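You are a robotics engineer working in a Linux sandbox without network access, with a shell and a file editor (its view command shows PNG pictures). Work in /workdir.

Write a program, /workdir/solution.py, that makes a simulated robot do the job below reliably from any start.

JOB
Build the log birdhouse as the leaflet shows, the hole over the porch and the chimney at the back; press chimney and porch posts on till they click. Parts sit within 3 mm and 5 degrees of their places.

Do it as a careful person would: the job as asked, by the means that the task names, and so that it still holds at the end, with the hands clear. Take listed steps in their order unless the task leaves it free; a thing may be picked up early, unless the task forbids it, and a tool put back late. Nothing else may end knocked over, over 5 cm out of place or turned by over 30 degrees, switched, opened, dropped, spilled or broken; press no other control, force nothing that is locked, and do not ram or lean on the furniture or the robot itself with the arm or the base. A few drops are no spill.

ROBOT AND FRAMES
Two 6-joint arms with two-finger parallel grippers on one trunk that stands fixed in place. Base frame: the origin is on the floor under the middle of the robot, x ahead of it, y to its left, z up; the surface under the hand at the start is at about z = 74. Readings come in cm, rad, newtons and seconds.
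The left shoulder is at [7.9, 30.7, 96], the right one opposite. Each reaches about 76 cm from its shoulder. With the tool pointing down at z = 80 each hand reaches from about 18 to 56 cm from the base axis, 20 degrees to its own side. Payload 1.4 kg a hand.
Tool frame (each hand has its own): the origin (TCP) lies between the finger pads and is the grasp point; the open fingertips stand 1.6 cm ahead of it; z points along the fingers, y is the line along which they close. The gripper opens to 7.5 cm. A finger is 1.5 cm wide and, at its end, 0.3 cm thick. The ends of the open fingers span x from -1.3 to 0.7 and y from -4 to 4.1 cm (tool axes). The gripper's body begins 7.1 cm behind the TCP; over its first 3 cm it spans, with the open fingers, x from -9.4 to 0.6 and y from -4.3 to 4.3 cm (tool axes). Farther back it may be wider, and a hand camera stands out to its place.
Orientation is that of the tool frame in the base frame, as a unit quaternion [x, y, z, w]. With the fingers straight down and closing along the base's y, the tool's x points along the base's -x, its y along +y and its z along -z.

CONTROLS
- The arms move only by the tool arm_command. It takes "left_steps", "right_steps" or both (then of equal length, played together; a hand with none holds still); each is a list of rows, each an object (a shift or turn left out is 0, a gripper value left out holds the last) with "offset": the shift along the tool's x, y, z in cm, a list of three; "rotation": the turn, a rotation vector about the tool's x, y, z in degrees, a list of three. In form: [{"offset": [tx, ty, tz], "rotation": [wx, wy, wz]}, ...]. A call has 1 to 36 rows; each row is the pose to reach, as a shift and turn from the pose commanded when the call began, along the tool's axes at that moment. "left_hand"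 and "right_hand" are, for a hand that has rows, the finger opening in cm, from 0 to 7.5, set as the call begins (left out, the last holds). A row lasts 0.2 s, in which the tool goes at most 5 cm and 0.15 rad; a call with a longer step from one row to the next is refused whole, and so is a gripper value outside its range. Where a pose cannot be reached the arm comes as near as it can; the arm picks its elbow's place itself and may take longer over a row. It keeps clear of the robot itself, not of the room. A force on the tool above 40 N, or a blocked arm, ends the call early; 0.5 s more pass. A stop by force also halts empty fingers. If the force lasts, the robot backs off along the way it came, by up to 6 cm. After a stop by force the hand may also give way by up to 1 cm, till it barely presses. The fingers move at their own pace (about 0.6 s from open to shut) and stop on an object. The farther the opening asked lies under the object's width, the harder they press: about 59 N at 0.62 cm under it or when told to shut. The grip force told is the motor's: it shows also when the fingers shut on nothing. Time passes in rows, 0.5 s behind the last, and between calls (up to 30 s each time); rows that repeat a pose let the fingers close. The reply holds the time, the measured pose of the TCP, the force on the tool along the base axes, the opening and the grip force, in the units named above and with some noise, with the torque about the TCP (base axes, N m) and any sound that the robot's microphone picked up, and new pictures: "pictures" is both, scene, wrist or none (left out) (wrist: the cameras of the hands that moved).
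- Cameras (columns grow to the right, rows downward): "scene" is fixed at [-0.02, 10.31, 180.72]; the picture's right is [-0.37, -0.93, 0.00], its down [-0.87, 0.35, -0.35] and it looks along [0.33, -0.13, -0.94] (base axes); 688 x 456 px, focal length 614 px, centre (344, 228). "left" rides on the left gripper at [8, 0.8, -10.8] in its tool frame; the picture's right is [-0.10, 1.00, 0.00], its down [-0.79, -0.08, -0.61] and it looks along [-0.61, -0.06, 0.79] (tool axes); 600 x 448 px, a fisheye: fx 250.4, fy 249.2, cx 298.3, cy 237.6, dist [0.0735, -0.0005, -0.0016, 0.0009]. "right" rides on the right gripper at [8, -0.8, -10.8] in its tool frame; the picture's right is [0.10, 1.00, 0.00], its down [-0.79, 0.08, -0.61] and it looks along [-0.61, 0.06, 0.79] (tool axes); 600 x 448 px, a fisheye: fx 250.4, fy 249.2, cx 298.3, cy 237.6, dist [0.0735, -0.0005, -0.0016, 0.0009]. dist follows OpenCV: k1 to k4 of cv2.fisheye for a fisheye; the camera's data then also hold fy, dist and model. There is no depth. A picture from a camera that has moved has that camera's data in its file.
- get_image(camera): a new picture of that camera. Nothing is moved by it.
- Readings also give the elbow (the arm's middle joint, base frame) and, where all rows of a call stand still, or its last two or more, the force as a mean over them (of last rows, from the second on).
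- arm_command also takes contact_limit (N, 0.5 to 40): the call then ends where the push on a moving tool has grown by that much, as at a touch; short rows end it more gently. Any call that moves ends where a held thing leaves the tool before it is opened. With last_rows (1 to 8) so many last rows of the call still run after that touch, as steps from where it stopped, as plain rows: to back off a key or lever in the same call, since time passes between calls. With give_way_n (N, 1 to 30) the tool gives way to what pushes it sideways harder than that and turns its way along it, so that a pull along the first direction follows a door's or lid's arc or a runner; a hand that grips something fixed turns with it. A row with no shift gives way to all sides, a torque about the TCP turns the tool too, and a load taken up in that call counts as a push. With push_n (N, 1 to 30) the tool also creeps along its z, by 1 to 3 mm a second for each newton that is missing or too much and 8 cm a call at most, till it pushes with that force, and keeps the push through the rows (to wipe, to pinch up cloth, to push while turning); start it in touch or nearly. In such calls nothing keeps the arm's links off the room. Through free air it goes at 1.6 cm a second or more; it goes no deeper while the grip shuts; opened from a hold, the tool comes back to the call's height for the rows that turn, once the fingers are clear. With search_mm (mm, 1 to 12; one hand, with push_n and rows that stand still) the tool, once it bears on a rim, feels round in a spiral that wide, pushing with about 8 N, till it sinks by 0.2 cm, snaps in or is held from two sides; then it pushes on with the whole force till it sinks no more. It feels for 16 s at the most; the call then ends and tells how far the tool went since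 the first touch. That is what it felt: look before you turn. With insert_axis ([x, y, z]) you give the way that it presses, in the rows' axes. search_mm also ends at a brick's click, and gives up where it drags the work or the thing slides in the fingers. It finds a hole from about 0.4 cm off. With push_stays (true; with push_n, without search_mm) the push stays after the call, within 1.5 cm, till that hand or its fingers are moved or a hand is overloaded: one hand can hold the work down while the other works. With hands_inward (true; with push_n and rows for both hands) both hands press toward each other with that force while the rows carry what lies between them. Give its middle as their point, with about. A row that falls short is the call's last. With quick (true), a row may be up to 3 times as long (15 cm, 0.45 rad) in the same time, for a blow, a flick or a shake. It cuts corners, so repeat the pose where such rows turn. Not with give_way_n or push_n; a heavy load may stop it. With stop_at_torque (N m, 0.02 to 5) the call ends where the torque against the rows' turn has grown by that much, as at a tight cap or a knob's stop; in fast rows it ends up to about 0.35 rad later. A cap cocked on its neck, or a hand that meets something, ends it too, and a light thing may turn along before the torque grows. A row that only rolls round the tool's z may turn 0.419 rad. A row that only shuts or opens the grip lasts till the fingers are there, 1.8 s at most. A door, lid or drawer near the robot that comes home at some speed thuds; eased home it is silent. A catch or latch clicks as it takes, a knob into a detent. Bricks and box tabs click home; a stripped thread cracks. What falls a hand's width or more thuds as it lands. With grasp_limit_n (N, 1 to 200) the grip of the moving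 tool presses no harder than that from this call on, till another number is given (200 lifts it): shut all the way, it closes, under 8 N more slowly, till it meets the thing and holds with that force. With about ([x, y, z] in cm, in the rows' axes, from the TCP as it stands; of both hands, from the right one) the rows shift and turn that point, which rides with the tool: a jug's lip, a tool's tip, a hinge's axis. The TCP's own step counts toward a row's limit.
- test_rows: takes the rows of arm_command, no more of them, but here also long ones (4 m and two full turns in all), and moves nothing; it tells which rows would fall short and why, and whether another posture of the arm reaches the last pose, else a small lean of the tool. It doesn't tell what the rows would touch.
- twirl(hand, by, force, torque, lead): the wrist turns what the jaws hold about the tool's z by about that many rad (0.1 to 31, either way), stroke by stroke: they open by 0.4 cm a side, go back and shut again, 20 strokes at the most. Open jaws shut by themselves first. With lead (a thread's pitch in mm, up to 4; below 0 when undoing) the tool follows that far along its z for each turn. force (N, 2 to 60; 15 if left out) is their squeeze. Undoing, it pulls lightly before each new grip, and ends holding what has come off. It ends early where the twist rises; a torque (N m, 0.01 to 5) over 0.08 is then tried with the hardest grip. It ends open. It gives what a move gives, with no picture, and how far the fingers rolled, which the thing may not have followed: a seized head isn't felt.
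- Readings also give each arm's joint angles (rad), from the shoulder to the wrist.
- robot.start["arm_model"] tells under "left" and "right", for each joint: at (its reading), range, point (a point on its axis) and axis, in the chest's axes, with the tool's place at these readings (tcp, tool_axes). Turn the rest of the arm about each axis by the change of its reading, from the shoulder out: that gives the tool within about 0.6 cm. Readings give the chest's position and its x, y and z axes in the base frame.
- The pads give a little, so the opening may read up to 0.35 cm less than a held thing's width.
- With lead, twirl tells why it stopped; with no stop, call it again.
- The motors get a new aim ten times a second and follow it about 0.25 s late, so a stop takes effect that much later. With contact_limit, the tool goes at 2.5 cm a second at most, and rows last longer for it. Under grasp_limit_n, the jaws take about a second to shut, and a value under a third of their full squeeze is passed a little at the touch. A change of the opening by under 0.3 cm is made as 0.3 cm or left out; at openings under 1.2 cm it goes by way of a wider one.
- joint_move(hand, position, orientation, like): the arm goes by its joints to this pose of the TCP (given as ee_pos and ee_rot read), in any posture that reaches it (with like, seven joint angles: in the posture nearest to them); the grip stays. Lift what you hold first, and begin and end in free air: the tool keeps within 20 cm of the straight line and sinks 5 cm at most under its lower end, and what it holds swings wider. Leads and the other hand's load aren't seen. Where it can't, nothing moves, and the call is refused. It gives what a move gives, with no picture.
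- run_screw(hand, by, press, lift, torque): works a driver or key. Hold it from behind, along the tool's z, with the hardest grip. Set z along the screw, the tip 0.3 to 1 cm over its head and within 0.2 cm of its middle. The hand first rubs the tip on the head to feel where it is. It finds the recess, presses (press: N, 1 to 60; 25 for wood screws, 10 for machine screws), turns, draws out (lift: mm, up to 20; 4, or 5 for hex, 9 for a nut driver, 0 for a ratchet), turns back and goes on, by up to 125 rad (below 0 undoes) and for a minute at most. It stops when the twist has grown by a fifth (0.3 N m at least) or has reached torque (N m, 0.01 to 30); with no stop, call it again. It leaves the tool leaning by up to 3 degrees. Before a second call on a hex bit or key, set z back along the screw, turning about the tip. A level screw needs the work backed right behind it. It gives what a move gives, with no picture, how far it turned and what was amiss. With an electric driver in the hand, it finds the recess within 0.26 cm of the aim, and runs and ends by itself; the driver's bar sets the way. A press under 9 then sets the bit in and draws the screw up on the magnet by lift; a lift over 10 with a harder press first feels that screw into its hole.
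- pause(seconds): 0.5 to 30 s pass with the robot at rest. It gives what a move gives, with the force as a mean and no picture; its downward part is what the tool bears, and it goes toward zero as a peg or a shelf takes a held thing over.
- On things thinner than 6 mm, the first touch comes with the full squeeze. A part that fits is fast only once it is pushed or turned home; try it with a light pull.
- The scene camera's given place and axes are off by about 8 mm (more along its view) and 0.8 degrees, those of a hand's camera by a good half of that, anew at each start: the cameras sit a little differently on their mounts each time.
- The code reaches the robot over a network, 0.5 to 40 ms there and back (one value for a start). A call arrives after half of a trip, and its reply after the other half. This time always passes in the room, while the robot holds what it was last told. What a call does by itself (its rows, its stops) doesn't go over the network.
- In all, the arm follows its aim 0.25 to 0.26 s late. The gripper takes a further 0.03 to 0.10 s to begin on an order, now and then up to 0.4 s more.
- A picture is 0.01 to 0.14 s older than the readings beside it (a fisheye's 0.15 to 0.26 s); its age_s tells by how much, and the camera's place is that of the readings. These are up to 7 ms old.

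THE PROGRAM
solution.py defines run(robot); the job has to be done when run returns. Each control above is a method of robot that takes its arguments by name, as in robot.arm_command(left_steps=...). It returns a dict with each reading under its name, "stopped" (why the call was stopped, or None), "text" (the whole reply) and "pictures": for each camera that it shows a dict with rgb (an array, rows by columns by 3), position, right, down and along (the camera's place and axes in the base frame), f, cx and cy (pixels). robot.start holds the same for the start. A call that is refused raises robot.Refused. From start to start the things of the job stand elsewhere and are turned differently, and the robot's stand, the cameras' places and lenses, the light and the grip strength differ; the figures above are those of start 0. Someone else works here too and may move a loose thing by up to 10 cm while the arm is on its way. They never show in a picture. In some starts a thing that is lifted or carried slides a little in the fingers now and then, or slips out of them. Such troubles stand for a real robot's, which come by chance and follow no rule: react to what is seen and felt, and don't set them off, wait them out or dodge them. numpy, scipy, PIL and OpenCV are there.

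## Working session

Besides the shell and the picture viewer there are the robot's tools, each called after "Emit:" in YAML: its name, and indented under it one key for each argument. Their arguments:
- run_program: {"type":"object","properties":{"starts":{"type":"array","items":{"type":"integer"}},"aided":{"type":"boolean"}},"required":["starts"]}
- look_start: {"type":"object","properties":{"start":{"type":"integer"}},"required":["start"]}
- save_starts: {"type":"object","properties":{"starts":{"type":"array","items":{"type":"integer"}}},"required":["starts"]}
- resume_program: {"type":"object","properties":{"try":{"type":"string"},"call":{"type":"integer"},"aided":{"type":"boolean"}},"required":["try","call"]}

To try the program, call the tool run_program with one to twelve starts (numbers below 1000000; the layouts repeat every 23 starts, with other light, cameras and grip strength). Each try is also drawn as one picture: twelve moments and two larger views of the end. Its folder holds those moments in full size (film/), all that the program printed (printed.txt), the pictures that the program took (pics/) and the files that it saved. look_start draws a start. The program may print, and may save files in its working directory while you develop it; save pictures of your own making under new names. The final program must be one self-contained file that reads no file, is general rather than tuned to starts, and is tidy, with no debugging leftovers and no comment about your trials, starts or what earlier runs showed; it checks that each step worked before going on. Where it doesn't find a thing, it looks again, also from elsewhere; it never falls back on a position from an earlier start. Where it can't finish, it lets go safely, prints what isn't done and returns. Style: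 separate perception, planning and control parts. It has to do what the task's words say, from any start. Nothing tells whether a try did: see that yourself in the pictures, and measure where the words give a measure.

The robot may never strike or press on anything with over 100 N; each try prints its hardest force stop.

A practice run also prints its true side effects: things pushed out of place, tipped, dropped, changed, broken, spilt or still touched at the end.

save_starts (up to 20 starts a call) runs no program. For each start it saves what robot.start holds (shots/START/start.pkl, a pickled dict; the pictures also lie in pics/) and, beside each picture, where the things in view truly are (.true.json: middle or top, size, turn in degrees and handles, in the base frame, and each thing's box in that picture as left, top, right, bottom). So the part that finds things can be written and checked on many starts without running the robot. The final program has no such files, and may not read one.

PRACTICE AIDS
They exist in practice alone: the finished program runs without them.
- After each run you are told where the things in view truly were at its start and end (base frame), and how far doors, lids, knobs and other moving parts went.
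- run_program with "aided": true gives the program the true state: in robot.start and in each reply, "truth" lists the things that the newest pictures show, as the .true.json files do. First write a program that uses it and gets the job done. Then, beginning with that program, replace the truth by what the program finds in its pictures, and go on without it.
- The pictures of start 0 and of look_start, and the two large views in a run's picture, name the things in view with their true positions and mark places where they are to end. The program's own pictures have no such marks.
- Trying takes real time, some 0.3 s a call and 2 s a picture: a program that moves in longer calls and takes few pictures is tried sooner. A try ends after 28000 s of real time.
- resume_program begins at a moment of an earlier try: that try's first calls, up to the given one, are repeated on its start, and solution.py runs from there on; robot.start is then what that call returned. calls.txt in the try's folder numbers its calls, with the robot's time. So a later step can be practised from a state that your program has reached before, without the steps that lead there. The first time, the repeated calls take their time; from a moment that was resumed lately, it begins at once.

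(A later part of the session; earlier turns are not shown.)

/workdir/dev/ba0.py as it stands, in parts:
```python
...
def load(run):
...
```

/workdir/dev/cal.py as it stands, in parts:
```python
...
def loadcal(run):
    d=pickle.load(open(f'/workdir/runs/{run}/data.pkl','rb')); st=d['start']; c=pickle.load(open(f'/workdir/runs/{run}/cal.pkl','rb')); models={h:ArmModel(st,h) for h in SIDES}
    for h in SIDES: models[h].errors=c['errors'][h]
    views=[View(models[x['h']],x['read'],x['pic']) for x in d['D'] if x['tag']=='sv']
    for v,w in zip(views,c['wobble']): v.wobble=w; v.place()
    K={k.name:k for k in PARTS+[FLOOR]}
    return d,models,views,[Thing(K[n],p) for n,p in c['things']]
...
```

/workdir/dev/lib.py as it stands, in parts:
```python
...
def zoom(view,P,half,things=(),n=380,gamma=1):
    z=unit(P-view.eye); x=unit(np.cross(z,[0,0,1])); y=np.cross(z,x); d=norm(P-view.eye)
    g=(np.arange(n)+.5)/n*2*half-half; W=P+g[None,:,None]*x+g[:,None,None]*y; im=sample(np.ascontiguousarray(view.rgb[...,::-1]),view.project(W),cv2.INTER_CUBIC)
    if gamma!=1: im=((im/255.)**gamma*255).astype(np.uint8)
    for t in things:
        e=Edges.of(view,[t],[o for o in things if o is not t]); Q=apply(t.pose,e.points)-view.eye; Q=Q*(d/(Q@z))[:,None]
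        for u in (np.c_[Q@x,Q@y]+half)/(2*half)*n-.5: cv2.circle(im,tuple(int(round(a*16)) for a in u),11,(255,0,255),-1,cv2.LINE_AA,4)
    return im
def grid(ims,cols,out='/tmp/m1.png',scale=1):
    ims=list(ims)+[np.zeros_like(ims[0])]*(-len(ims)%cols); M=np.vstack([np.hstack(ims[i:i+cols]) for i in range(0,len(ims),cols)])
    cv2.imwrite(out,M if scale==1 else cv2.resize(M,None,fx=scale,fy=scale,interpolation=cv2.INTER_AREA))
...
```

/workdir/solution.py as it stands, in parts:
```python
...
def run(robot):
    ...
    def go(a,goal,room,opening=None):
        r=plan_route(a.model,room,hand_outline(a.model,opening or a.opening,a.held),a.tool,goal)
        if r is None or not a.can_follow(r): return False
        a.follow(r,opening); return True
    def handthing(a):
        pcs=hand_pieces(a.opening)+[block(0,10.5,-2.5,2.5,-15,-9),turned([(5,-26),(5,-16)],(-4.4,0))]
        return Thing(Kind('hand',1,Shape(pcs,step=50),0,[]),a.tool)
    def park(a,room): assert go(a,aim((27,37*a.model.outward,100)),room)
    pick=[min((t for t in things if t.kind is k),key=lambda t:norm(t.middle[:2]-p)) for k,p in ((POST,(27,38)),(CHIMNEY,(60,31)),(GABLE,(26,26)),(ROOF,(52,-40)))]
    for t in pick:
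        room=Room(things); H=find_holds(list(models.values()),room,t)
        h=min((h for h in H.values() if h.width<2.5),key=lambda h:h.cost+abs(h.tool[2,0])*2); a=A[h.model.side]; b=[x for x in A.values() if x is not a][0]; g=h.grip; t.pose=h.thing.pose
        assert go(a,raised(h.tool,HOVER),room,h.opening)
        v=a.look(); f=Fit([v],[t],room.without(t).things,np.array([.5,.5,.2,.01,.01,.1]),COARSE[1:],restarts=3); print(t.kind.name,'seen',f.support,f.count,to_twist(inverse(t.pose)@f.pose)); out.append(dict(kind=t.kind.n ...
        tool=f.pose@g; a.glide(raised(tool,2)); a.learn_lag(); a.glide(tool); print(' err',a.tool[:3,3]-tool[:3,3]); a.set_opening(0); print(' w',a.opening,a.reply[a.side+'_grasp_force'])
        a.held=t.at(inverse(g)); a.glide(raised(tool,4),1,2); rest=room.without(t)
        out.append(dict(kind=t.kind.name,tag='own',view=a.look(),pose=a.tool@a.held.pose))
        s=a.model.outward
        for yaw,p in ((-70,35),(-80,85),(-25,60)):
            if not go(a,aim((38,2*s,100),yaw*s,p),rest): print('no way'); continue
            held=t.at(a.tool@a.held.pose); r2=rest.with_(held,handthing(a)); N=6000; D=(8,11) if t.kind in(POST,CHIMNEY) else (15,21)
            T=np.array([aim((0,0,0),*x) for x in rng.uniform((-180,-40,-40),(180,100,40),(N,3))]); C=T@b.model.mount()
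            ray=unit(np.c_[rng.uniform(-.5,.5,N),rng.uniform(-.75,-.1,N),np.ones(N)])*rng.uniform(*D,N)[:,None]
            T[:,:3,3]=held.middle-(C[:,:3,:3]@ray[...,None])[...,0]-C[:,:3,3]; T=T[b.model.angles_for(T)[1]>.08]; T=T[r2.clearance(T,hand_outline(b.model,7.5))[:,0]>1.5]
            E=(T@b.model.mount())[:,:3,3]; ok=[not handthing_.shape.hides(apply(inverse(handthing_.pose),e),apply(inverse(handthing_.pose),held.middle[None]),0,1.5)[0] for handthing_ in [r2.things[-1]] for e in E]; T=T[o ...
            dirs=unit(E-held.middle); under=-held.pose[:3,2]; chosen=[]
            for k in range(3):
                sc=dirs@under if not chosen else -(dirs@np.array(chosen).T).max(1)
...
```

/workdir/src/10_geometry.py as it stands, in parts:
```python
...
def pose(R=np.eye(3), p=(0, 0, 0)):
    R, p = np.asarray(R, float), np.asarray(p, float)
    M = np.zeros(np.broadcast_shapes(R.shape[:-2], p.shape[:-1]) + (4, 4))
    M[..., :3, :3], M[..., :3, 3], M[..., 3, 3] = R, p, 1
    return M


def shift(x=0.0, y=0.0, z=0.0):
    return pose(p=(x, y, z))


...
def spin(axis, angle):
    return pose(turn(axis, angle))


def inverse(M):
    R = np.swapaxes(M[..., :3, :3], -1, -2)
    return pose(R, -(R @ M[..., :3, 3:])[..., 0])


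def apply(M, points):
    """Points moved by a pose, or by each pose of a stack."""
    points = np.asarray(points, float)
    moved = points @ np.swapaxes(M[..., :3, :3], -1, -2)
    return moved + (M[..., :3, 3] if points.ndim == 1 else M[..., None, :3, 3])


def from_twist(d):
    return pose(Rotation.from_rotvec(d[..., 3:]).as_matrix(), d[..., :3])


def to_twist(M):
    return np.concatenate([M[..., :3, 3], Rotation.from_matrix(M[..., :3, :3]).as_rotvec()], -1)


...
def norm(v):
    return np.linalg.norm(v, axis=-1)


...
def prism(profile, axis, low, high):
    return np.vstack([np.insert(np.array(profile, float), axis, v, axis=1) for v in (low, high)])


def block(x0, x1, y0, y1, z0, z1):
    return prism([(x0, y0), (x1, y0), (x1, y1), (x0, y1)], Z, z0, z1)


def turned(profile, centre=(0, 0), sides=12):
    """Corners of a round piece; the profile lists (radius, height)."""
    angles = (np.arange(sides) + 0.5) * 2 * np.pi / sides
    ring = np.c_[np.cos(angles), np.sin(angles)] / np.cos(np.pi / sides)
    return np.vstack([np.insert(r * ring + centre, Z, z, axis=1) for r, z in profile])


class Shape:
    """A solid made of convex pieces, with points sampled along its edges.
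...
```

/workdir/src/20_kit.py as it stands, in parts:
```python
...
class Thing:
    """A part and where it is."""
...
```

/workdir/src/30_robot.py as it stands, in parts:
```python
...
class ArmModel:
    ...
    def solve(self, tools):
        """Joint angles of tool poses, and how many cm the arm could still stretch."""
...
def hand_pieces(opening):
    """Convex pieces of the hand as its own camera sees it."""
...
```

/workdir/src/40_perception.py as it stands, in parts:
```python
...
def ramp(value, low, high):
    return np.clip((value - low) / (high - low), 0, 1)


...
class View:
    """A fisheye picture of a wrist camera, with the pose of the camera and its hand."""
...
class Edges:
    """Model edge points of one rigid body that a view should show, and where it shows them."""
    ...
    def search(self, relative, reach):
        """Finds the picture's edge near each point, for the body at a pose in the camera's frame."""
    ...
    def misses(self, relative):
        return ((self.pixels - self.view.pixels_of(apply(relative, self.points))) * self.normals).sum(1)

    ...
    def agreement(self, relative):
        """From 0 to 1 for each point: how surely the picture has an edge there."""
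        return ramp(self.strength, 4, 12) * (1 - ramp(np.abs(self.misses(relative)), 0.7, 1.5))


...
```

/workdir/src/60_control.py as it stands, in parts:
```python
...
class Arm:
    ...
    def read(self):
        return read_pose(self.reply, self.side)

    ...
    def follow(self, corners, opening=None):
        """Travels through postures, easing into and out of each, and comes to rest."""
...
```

Emit:
resume_program:
  try: "010_start0"
  call: 50
  aided: true

```text
start 0: the program crashed; ended at 74 s after 10 calls; force stops 0; side effects: cabin post1 is still touched; picture: runs/015_start0/film.png
truly, at the start (base frame, cm): birdhouse floor middle [41.3, -11.7, 79.4], turned -179.0 degrees; long plain log middle [27.5, 1.8, 75.0], turned 7.0 degrees; long plain log middle [46.9, 6.0, 75.0], turned -5.0 degrees; short plain log middle [24.7, -11.3, 75.0], turned -136.0 degrees; short plain log middle [31.8, -26.4, 75.0], turned -9.0 degrees; long plain log middle [28.5, 8.9, 75.0], turned 5.0 degrees; long plain log middle [47.1, 10.5, 75.0], turned -1.0 degrees; short green log middle [27.2, -32.1, 75.0], turned 7.0 degrees; short green log middle [33.6, -45.7, 75.0], turned -5.0 degrees; long green log middle [29.4, 14.7, 75.0], turned 6.0 degrees; long green log middle [47.0, 20.0, 75.0], turned -6.0 degrees; short plain log middle [30.2, -37.2, 75.0], turned 0.0 degrees; short plain log middle [29.7, -40.7, 75.0], turned 1.0 degrees; long plain log middle [28.0, 20.5, 75.0], turned -3.0 degrees; long plain log middle [47.5, 14.7, 75.0], turned -1.0 degrees; gable with a hole middle [26.7, 25.4, 77.7], turned 7.0 degrees
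truly, at the end (base frame, cm): birdhouse floor middle [41.3, -11.7, 79.4], turned -179.0 degrees; long plain log middle [27.5, 1.8, 75.0], turned 7.0 degrees; long plain log middle [46.9, 6.0, 75.0], turned -5.0 degrees; short plain log middle [24.7, -11.3, 75.0], turned -136.0 degrees; short plain log middle [31.8, -26.4, 75.0], turned -9.0 degrees; long plain log middle [28.5, 8.9, 75.0], turned 5.0 degrees; long plain log middle [47.1, 10.5, 75.0], turned -1.0 degrees; short green log middle [27.2, -32.1, 75.0], turned 7.0 degrees; short green log middle [33.6, -45.7, 75.0], turned -5.0 degrees; long green log middle [29.4, 14.7, 75.0], turned 6.0 degrees; long green log middle [47.0, 20.0, 75.0], turned -6.0 degrees; short plain log middle [30.2, -37.2, 75.0], turned 0.0 degrees; short plain log middle [29.7, -40.7, 75.0], turned 1.0 degrees; long plain log middle [28.0, 20.5, 75.0], turned -3.0 degrees; long plain log middle [47.5, 14.7, 75.0], turned -1.0 degrees; gable with a hole middle [26.7, 25.4, 77.7], turned 7.0 degrees
porch post seen 0.5220408793827268 143 [-0.    0.16 -0.03  0.01 -0.    0.  ]
 err [-0.06 -0.09 -0.08]
 w 1.48 59.4
Traceback (most recent call last):
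  File "solution.py", line 28, in run
    held=t.at(a.tool@a.held.pose); r2=rest.with_(held,handthing(a)); N=6000; D=(8,11) if t.kind in(POST,CHIMNEY) else (15,21)
                                                      ~~~~~~~~~^^^
  File "solution.py", line 14, in handthing
    return Thing(Kind('hand',1,Shape(pcs,step=50),0,[]),a.tool)
                               ~~~~~^^^^^^^^^^^^^
  File "/workdir/src/10_geometry.py", line 136, in __init__
    self.points, self.tangents, self.left, self.right = np.swapaxes(np.array(rows), 0, 1)
                                                        ~~~~~~~~~~~^^^^^^^^^^^^^^^^^^^^^^
numpy.exceptions.AxisError: axis2: axis 1 is out of bounds for array of dimension 1
```

```bash
cd /workdir; sed -i 's/Shape(pcs,step=50)/Shape(pcs,step=3)/' solution.py; sed -i 's/step=50)/step=20)/' src/50_planning.py
```

```text
(no output)
```

Emit:
resume_program:
  try: "010_start0"
  call: 50
  aided: true

```text
start 0: the program crashed; ended at 290 s after 130 calls; force stops 0; side effects: cabin front is still touched; picture: runs/016_start0/film.png
truly, at the start (base frame, cm): birdhouse floor middle [41.3, -11.7, 79.4], turned -179.0 degrees; long plain log middle [27.5, 1.8, 75.0], turned 7.0 degrees; long plain log middle [46.9, 6.0, 75.0], turned -5.0 degrees; short plain log middle [24.7, -11.3, 75.0], turned -136.0 degrees; short plain log middle [31.8, -26.4, 75.0], turned -9.0 degrees; long plain log middle [28.5, 8.9, 75.0], turned 5.0 degrees; long plain log middle [47.1, 10.5, 75.0], turned -1.0 degrees; short green log middle [27.2, -32.1, 75.0], turned 7.0 degrees; short green log middle [33.6, -45.7, 75.0], turned -5.0 degrees; long green log middle [29.4, 14.7, 75.0], turned 6.0 degrees; long green log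 middle [47.0, 20.0, 75.0], turned -6.0 degrees; short plain log middle [30.2, -37.2, 75.0], turned 0.0 degrees; short plain log middle [29.7, -40.7, 75.0], turned 1.0 degrees; long plain log middle [28.0, 20.5, 75.0], turned -3.0 degrees; long plain log middle [47.5, 14.7, 75.0], turned -1.0 degrees; gable with a hole middle [26.7, 25.4, 77.7], turned 7.0 degrees
truly, at the end (base frame, cm): birdhouse floor middle [41.3, -11.7, 79.4], turned -179.0 degrees; long plain log middle [27.5, 1.8, 75.0], turned 7.0 degrees; long plain log middle [46.9, 6.0, 75.0], turned -5.0 degrees; short plain log middle [24.7, -11.3, 75.0], turned -136.0 degrees; short plain log middle [31.8, -26.4, 75.0], turned -9.0 degrees; long plain log middle [28.5, 8.9, 75.0], turned 5.0 degrees; long plain log middle [47.1, 10.5, 75.0], turned -1.0 degrees; short green log middle [27.2, -32.1, 75.0], turned 7.0 degrees; long green log middle [29.4, 14.7, 75.0], turned 6.0 degrees; long green log middle [47.0, 20.0, 75.0], turned -6.0 degrees; short plain log middle [30.2, -37.2, 75.0], turned 0.0 degrees; short plain log middle [29.7, -40.7, 75.0], turned 1.0 degrees; long plain log middle [28.0, 20.5, 75.0], turned -3.0 degrees; long plain log middle [47.5, 14.7, 75.0], turned -1.0 degrees; gable with a hole middle [38.6, 0.4, 97.3], turned -71.0 degrees; plain gable middle [49.1, 24.6, 77.7], turned -3.0 degrees
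porch post seen 0.5279528890010149 143 [ 0.04  0.15 -0.03  0.   -0.    0.  ]
 err [ 0.01 -0.11 -0.03]
 w 1.46 58.7
chimney seen 0.8152492713166296 106 [ 0.22 -0.11  0.31  0.    0.    0.  ]
 err [-0.1  -0.04 -0.14]
 w 2.38 59.0
gable seen 0.9347862917629809 141 [ 0.01 -0.    0.1   0.    0.   -0.  ]
 err [ 0.09 -0.01 -0.07]
 w 1.51 58.5
Traceback (most recent call last):
  File "solution.py", line 37, in run
    if go(b,T[i],r2,7.5): chosen.append(dirs[i]); out.append(dict(kind=t.kind.name,tag='other',view=b.look(),pose=held.pose,hand=(a.tool,a.opening),station=(yaw,p))); break
       ~~^^^^^^^^^^^^^^^
  File "solution.py", line 11, in go
    a.follow(r,opening); return True
    ~~~~~~~~^^^^^^^^^^^
  File "/workdir/src/60_control.py", line 67, in follow
    self.play(commands + commands[-1:] * 2, opening)
    ~~~~~~~~~^^^^^^^^^^^^^^^^^^^^^^^^^^^^^^^^^^^^^^^
  File "/workdir/src/60_control.py", line 46, in play
    raise Trouble(f"the {self.side} arm stopped: {self.reply['stopped'] or 'out of reach'}")
lib.Trouble: the right arm stopped: out of reach
```

```bash
cd /workdir; cat >> dev/cal.py <<'E'
def loadclose(run,models):
    out=pickle.load(open(f'/workdir/runs/{run}/close.pkl','rb'))
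    for o in out:
        v=View.__new__(View); v.__dict__.update(o['state']); v.model=models[o['side']]; v._colours=None
        red,green,blue=np.moveaxis(v.rgb.astype(np.float32),2,0); v.tones=cv2.GaussianBlur(np.dstack([(red+green+blue)/3,red-blue,1.5*green-0.75*(red+blue)]),(0,0),0.6); o['view']=v
    return out
E
cat > /tmp/t.py <<'E'
from cal import *
d,models,views,things=loadcal('010_start0'); out=loadclose('016_start0',models); K={k.name:k for k in PARTS}
grid([zoom(o['view'],Thing(K[o['kind']],o['pose']).middle,3.3,n=300) for o in out],6); print(len(out))
E
./py /tmp/t.py; tail -3 runs/016_start0/calls.txt; ls runs/016_start0/pics | tail -12
```

```text
22
178 284.7 s get_image
179 285.4 s test_rows
180 290.2 s arm_command
176_right.json
176_right.png
181_right.json
181_right.png
186_right.json
186_right.png
200_left.json
200_left.png
206_left.json
206_left.png
211_right.json
211_right.png
```

View /tmp/m1.png

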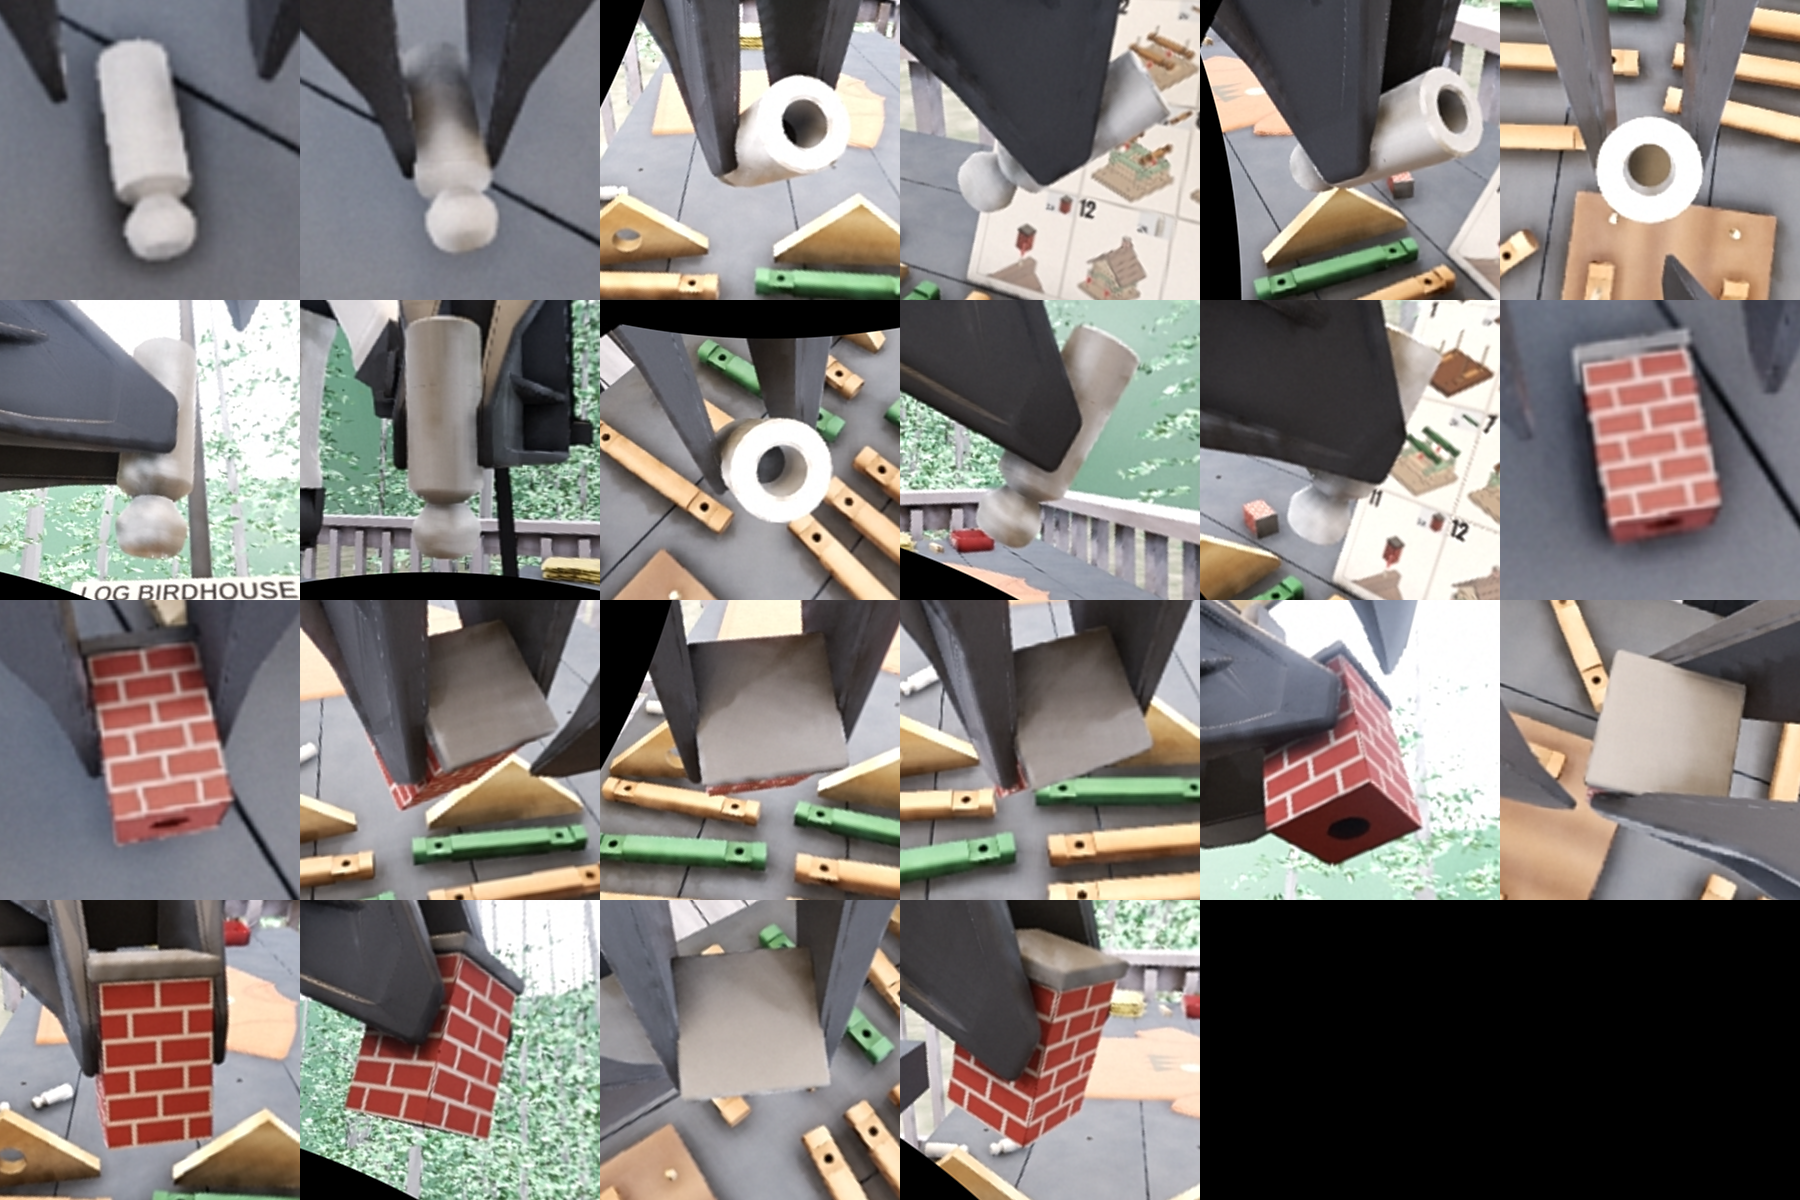

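```bash
cd /workdir; python3 - <<'E'
s=open('solution.py').read()
s=s.replace("(POST,(27,38)),(CHIMNEY,(60,31)),","").replace("a.follow(r,opening); return True","try: a.follow(r,opening)\n        except Trouble as e: print(e,a.reply['text'][:300]); return False\n        return True")
s=s.replace("for yaw,p in ((-70,35),(-80,85),(-25,60)):","for yaw,p,l in ((-70,60,0),(-10,30,-65)):").replace("aim((38,2*s,100),yaw*s,p)","aim((38,6*s,101),yaw*s,p,l*s)").replace("turned([(5,-26),(5,-16)],(-4.4,0))]","turned([(7,-30),(7,-10)],(-4.4,0))]")
open('solution.py','w').write(s)
E
```

```text
(no output)
```

Emit:
resume_program:
  try: "010_start0"
  call: 50
  aided: true

```text
start 0: the program ran to its end; ended at 256 s after 92 calls; force stops 0; side effects: none; picture: runs/017_start0/film.png
truly, at the start (base frame, cm): birdhouse floor middle [41.3, -11.7, 79.4], turned -179.0 degrees; long plain log middle [27.5, 1.8, 75.0], turned 7.0 degrees; long plain log middle [46.9, 6.0, 75.0], turned -5.0 degrees; short plain log middle [24.7, -11.3, 75.0], turned -136.0 degrees; short plain log middle [31.8, -26.4, 75.0], turned -9.0 degrees; long plain log middle [28.5, 8.9, 75.0], turned 5.0 degrees; long plain log middle [47.1, 10.5, 75.0], turned -1.0 degrees; short green log middle [27.2, -32.1, 75.0], turned 7.0 degrees; short green log middle [33.6, -45.7, 75.0], turned -5.0 degrees; long green log middle [29.4, 14.7, 75.0], turned 6.0 degrees; long green log middle [47.0, 20.0, 75.0], turned -6.0 degrees; short plain log middle [30.2, -37.2, 75.0], turned 0.0 degrees; short plain log middle [29.7, -40.7, 75.0], turned 1.0 degrees; long plain log middle [28.0, 20.5, 75.0], turned -3.0 degrees; long plain log middle [47.5, 14.7, 75.0], turned -1.0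 degrees; gable with a hole middle [26.7, 25.4, 77.7], turned 7.0 degrees
truly, at the end (base frame, cm): birdhouse floor middle [41.3, -11.7, 79.4], turned -179.0 degrees; long plain log middle [27.5, 1.8, 75.0], turned 7.0 degrees; long plain log middle [46.9, 6.0, 75.0], turned -5.0 degrees; short plain log middle [24.7, -11.3, 75.0], turned -136.0 degrees; short plain log middle [31.8, -26.4, 75.0], turned -9.0 degrees; long plain log middle [28.5, 8.9, 75.0], turned 5.0 degrees; long plain log middle [47.1, 10.5, 75.0], turned -1.0 degrees; short green log middle [27.2, -32.1, 75.0], turned 7.0 degrees; short green log middle [33.6, -45.7, 75.0], turned -5.0 degrees; long green log middle [29.4, 14.7, 75.0], turned 6.0 degrees; long green log middle [47.0, 20.0, 75.0], turned -6.0 degrees; short plain log middle [30.2, -37.2, 75.0], turned 0.0 degrees; short plain log middle [29.7, -40.7, 75.0], turned 1.0 degrees; long plain log middle [28.0, 20.5, 75.0], turned -3.0 degrees; long plain log middle [47.5, 14.7, 75.0], turned -1.0 degrees; gable with a hole middle [26.5, 25.4, 77.7], turned 6.0 degrees
gable seen 0.919690043733154 141 [ 0.    0.01  0.12  0.    0.   -0.  ]
 err [ 0.   -0.16 -0.08]
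 w 1.51 59.4
roof seen 0.8520568615881174 320 [-0.26 -0.03  0.39 -0.01 -0.01 -0.  ]
 err [-0.15 -0.03 -0.08]
 w 1.74 58.7
```

```bash
cd /workdir; cat > /tmp/t.py <<'E'
from cal import *
d,models,views,things=loadcal('010_start0'); out=loadclose('017_start0',models); K={k.name:k for k in PARTS}
grid([zoom(o['view'],Thing(K[o['kind']],o['pose']).middle,13,n=450) for o in out if o['tag']!='table'],4); print(len(out))
E
./py /tmp/t.py
```

```text
16
```

View /tmp/m1.png

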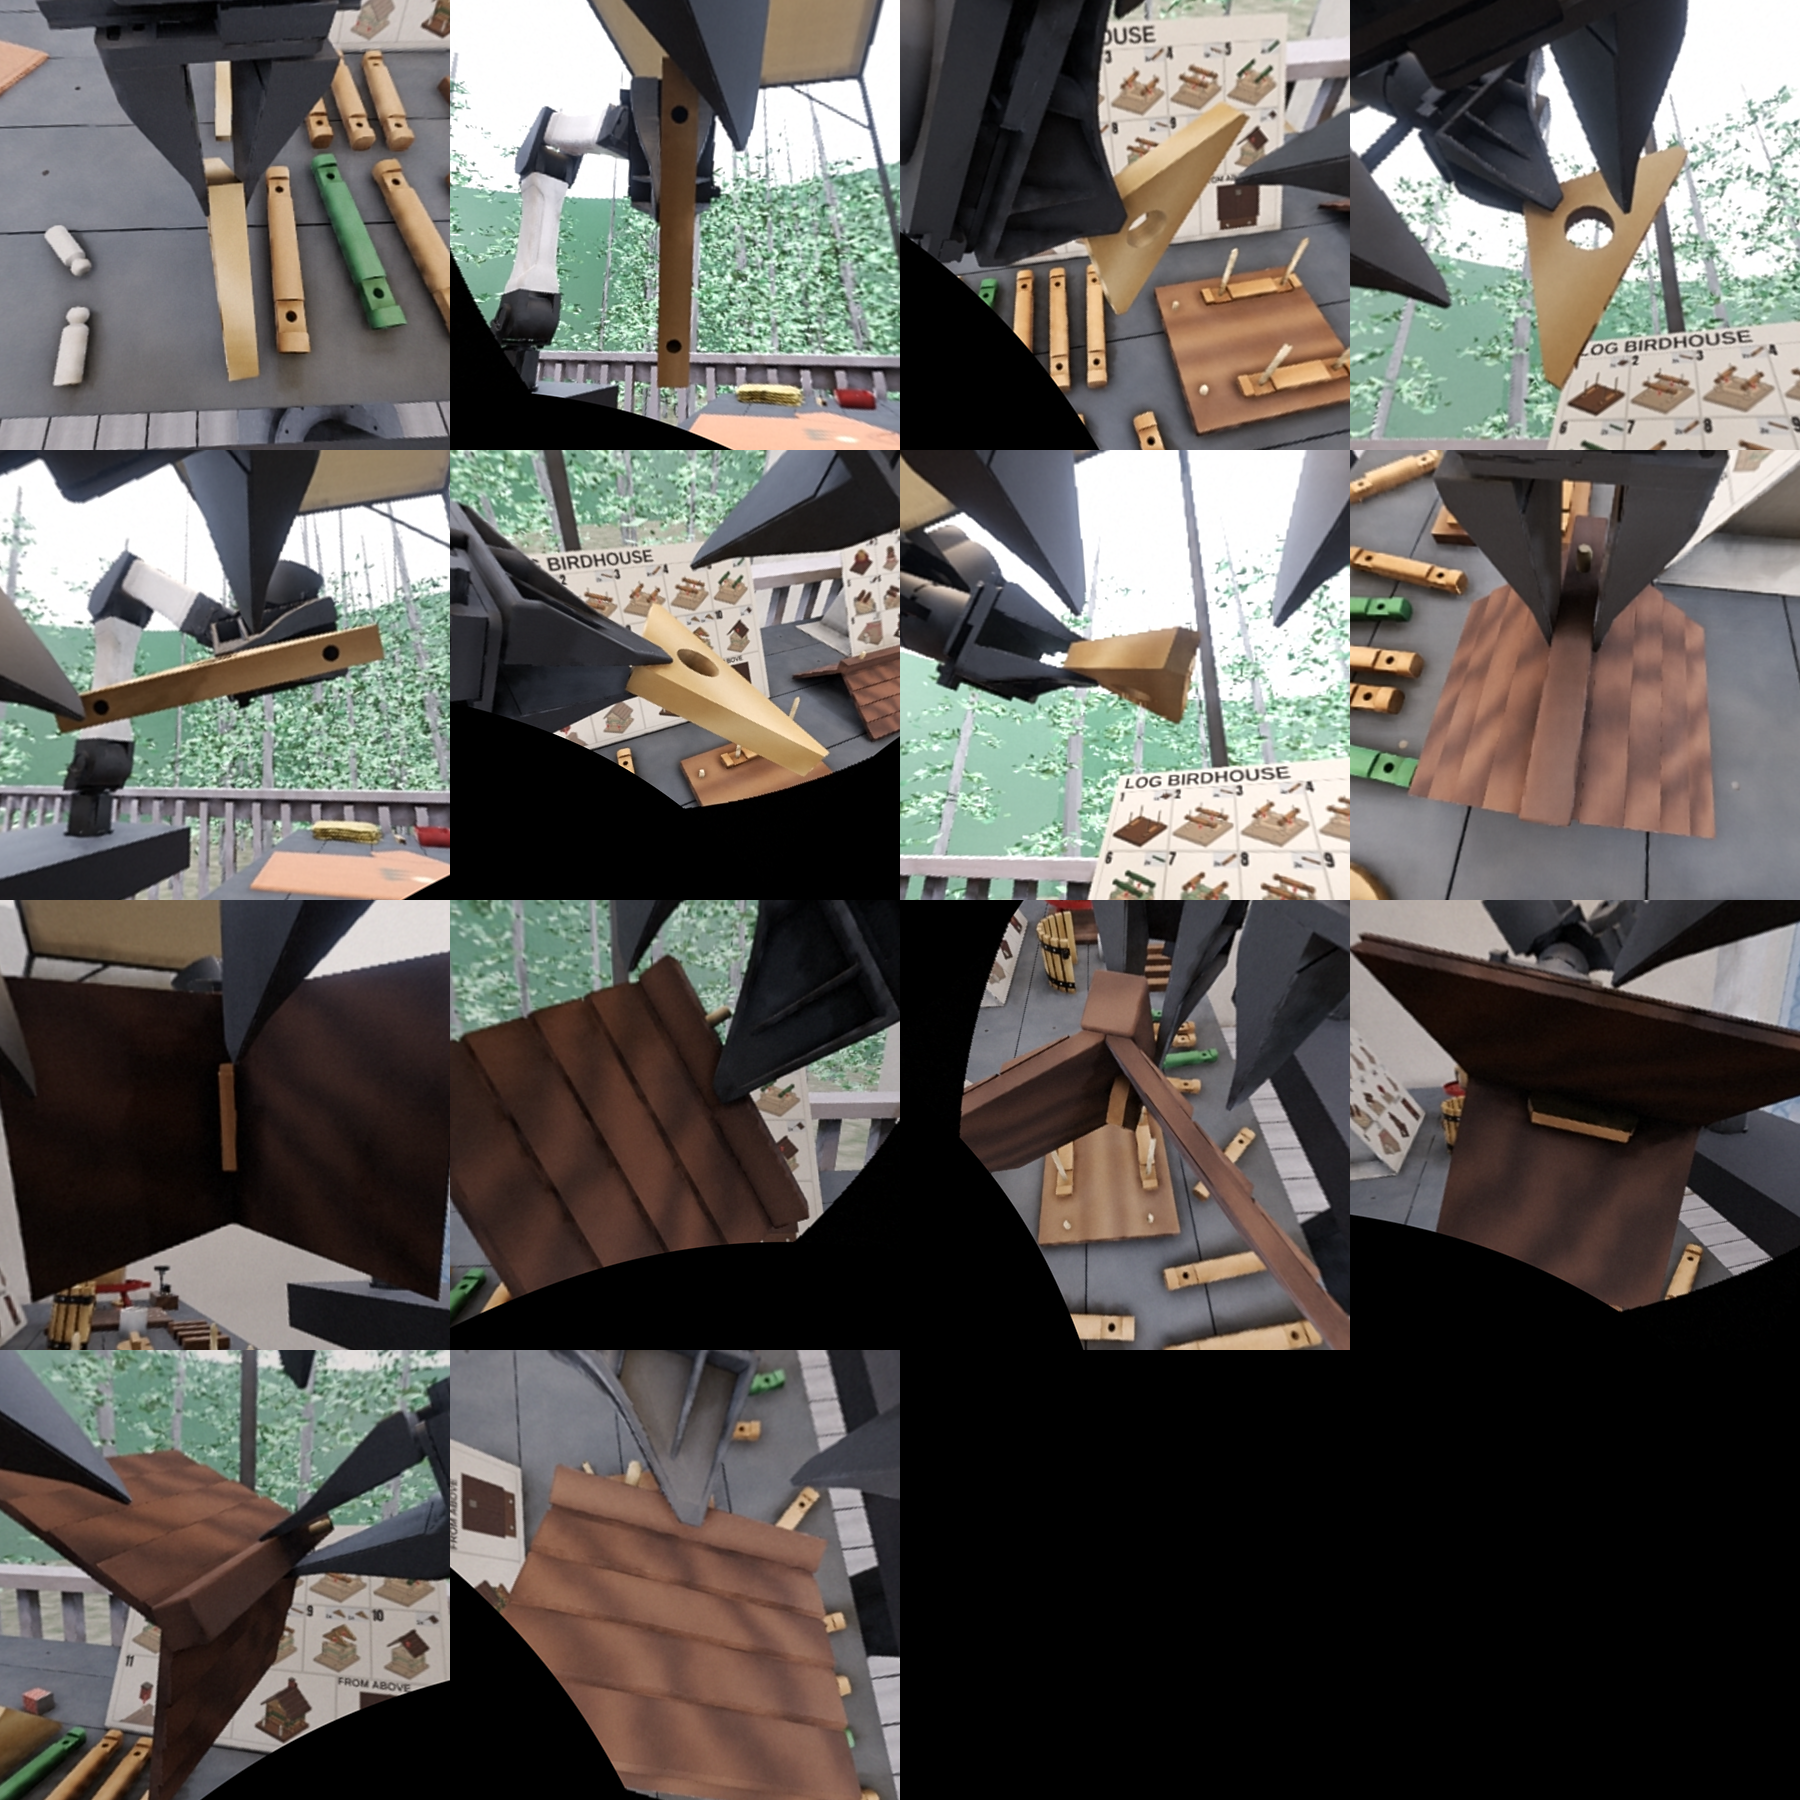

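```bash
cd /workdir; cat > /tmp/t.py <<'E'
from cal import *
d,models,views,things=loadcal('010_start0'); out=[o for o in loadclose('017_start0',models) if o['kind']=='roof']
def z(i,p,h,g=.7,n=600): return zoom(out[i]['view'],apply(out[i]['pose'],np.array(p,float)),h,n=n,gamma=g)
grid([z(4,(0,-7.6,6.5),5),z(4,(-5,-7.6,3),6),z(5,(0,0,7),5,.5),z(2,(0,0,7),5,.5),z(3,(0,3,9),4,.6),z(7,(0,3,9),4)],3)
E
./py /tmp/t.py
```

```text
(no output)
```

View /tmp/m1.png

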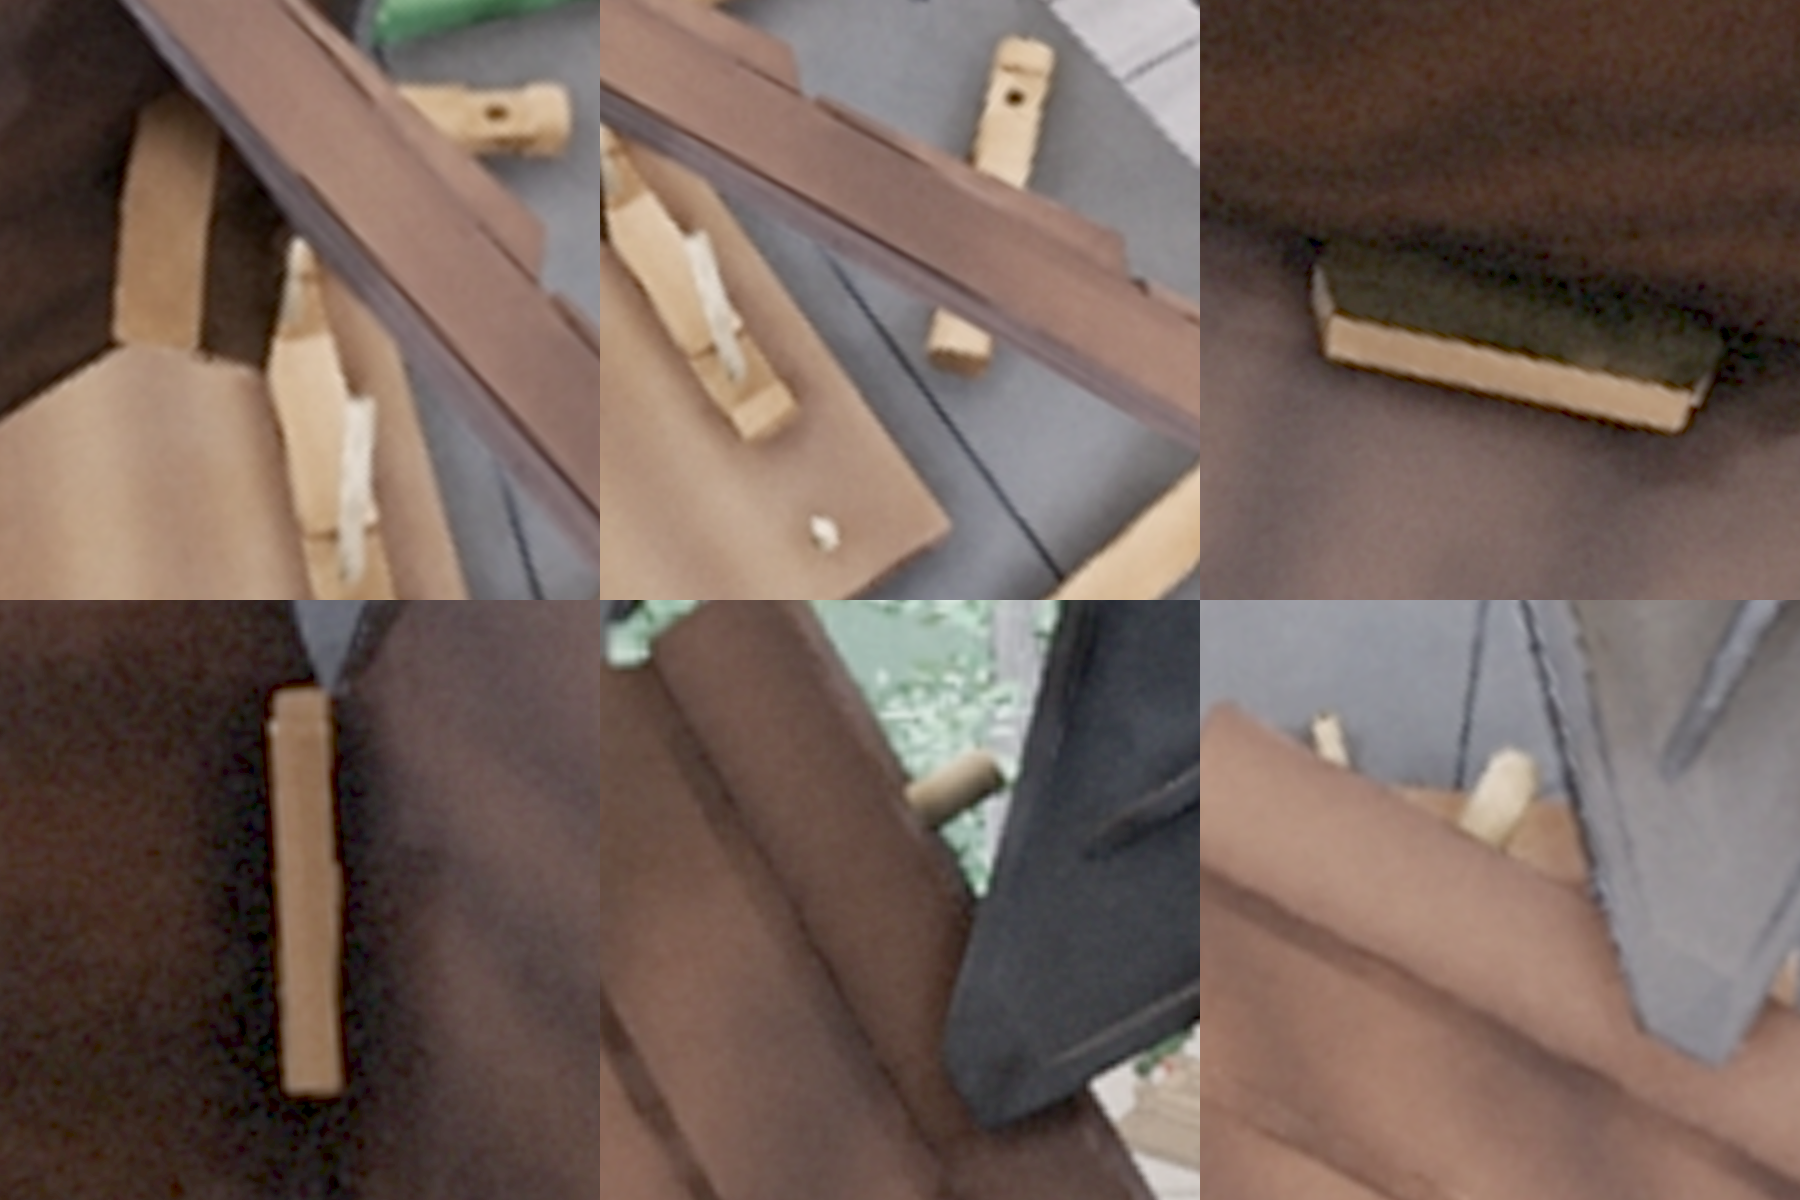

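```bash
cd /workdir; cat > dev/pf2.py <<'E'
from cal import *
from scipy.spatial import cKDTree
def roof(P):
    a=np.radians(P['ang']); zi=P['xe']*np.tan(a); pcs=[]
    for s in(1,-1):
        e=np.array([s*P['xe'],0]); u=np.array([-s*np.cos(a),np.sin(a)]); n=np.array([s*np.sin(a),np.cos(a)]); o=e+P['t']*n
        pcs.append(prism([e,o,(0,zi),(0,zi+P['t']/np.cos(a))],Y,-P['L'],P['L']))
        for k in range(4):
            b=o+u*(P['d0']+k*P['dp']); pcs.append(prism([b-.05*n,b+P['s']*n,b+u*P['dp']+.01*n,b+u*P['dp']-.05*n],Y,-P['L'],P['L']))
    pcs+=[block(-P['bw'],P['bw'],-P['bl'],P['bl'],P['bz'],P['zt']),turned([(P['pr'],P['zt']-.1),(P['pr'],P['pz']-.15),(P['pr']-.1,P['pz'])],(0,P['py']))]
    pcs.append(prism([(s*y,z) for s in(1,-1) for y,z in((P['kl'],zi),(P['kl'],P['kz']+P['kh']),(P['kb'],P['kz']))],X,-P['kw'],P['kw']))
    return Shape(pcs)
def gable(P): return Shape([prism([(-P['L'],0),(P['L'],0),(P['L'],P['h0']),(0,P['h']),(-P['L'],P['h0'])],Y,-P['w'],P['w'])],[((s*P['hx'],0,0),(0,0,-1),P['hr']) for s in(1,-1)]+[((0,s*P['w'],P['ez']),(0,s,0),P['er']) for s in(1,-1)])
def chimney(P): return Shape([block(-P['a'],P['a'],-P['a'],P['a'],0,P['h']),block(-P['b'],P['b'],-P['b'],P['b'],P['h'],P['H'])],[((0,0,0),(0,0,-1),P['hr'])],step=.15)
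def post(P):
    return Shape([turned([(P['r'],0),(P['r'],P['h']),(P['nr'],P['nz'])],sides=16),turned([(P['br']*np.sin(t),P['bz']-P['bv']*np.cos(t)) for t in np.radians([35,70,110,145,168])],sides=16)],[((0,0,0),(0,0,-1),P['hr'])],step=.12)
def handthing(tool,opening):
    t=Thing(FLOOR,tool); t.shape=Shape(hand_pieces(opening),step=3); return t
def pba(make,P,obs,reaches,keys=None):
    keys=keys or list(P); P0=dict(P)
    for reach in reaches:
        S=make(P); tree=cKDTree(np.c_[S.points,S.left*.3,S.right*.3][:,:3]); dp=[]
        for k in keys:
            S2=make(dict(P,**{k:P[k]+.004})); d=S2.points[cKDTree(S2.points).query(S.points)[1]]-S.points; d[norm(d)>.03]=0; dp.append(d/.004)
        dp=np.stack(dp,-1); K=len(keys); H=np.eye(K)*20; b=np.array([(P0[k]-P[k])*20 for k in keys]); keep=[]; ag=[]
        for o in obs:
            t=Thing(FLOOR,o['fit']); t.shape=S; o['thing']=t; v=o['view']; e=Edges.of(v,[t],o['others']); rel=inverse(v.camera)@t.pose; e.search(rel,reach); miss=e.misses(rel)
            sl=np.stack([miss-e.misses(rel@pose(p=1e-3*a)) for a in np.eye(3)],1)*1e3; J=np.c_[sl,np.cross(e.points,sl),np.einsum('nk,nkj->nj',sl,dp[tree.query(e.points)[1]])]
            w=.8*ramp(e.strength,3,20)**2/(1+(miss/(.45*reach))**2)**2; A=J.T*w@J; c=J.T@(w*miss); W=np.diag(np.array(o['spread'])**-2.); A[:6,:6]+=W; c[:6]-=W@to_twist(inverse(o['prior'])@t.pose)
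            Xs=np.linalg.solve(A[:6,:6],np.c_[A[:6,6:],c[:6]]); H+=A[6:,6:]-A[6:,:6]@Xs[:,:K]; b+=c[6:]-A[6:,:6]@Xs[:,K]; keep.append(Xs); ag.append(e.agreement(rel).mean())
        dk=np.linalg.solve(H,b)*(reach<7)
        for o,Xs in zip(obs,keep): o['fit']=o['fit']@from_twist(Xs[:,K]-Xs[:,:K]@dk)
        for k,x in zip(keys,dk): P[k]=round(float(P[k]+x),3)
    print(P,np.array(ag)); print(dict(zip(keys,np.sqrt(np.diag(np.linalg.inv(H))).round(3).tolist())))
def prep(out,name,make,P,fix=np.eye(4)):
    obs=[o for o in out if o['kind']==name]; S=make(P)
    for o in obs:
        o['others']=[handthing(*o['hand'])] if 'hand' in o else []; t=Thing(FLOOR,o['pose']@fix); t.shape=S; o['prior']=t.pose; o['spread']=[.3,.3,.3,.1,.1,.1]
        f=max((Fit([o['view']],[t.__class__.at(t,t.pose) if 0 else t],o['others'],np.array([.5,.5,.5,.1,.1,.1]),r,restarts=25) for r in((20,14)+COARSE,COARSE)),key=lambda f:f.support); o['fit']=f.pose; o['s']=f.support
    return obs
def show(obs,half,n=300,cols=6,g=1): grid([zoom(o['view'],apply(o['fit'],o['thing'].shape.middle),half,[o['thing']]+o['others'][:0],n=n,gamma=g) for o in obs],cols)
E
cat > /tmp/t.py <<'E'
from pf2 import *
d,models,views,things=loadcal('010_start0'); out=loadclose('016_start0',models)
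P=dict(r=.8,h=3.3,nr=.4,nz=3.55,br=.65,bv=.62,bz=4.05,hr=.4); a=prep(out,'porch post',post,P); pba(post,P,a,(8,6,5,4,3,3,2,2,2))
P=dict(a=1.1,h=3.4,H=3.8,b=1.27,hr=.38); b=prep(out,'chimney',chimney,P,shift(z=3.2)@spin(X,np.pi)); pba(chimney,P,b,(8,6,5,4,3,3,2,2,2))
show(a+b,3)
E
./py /tmp/t.py
```

```text
{'r': 0.798, 'h': 3.351, 'nr': 0.367, 'nz': 3.675, 'br': 0.748, 'bv': 0.624, 'bz': 4.226, 'hr': 0.396} [0.99 0.8  0.84 0.88 0.87 0.97 0.81 0.86 0.94 0.87 0.81]
{'r': 0.008, 'h': 0.034, 'nr': 0.038, 'nz': 0.038, 'br': 0.009, 'bv': 0.01, 'bz': 0.04, 'hr': 0.006}
{'a': 1.164, 'h': 3.44, 'H': 3.816, 'b': 1.225, 'hr': 0.336} [0.92 0.76 0.58 0.65 0.56 0.58 0.69 0.62 0.78 0.65 0.49]
{'a': 0.01, 'h': 0.033, 'H': 0.034, 'b': 0.013, 'hr': 0.066}
```

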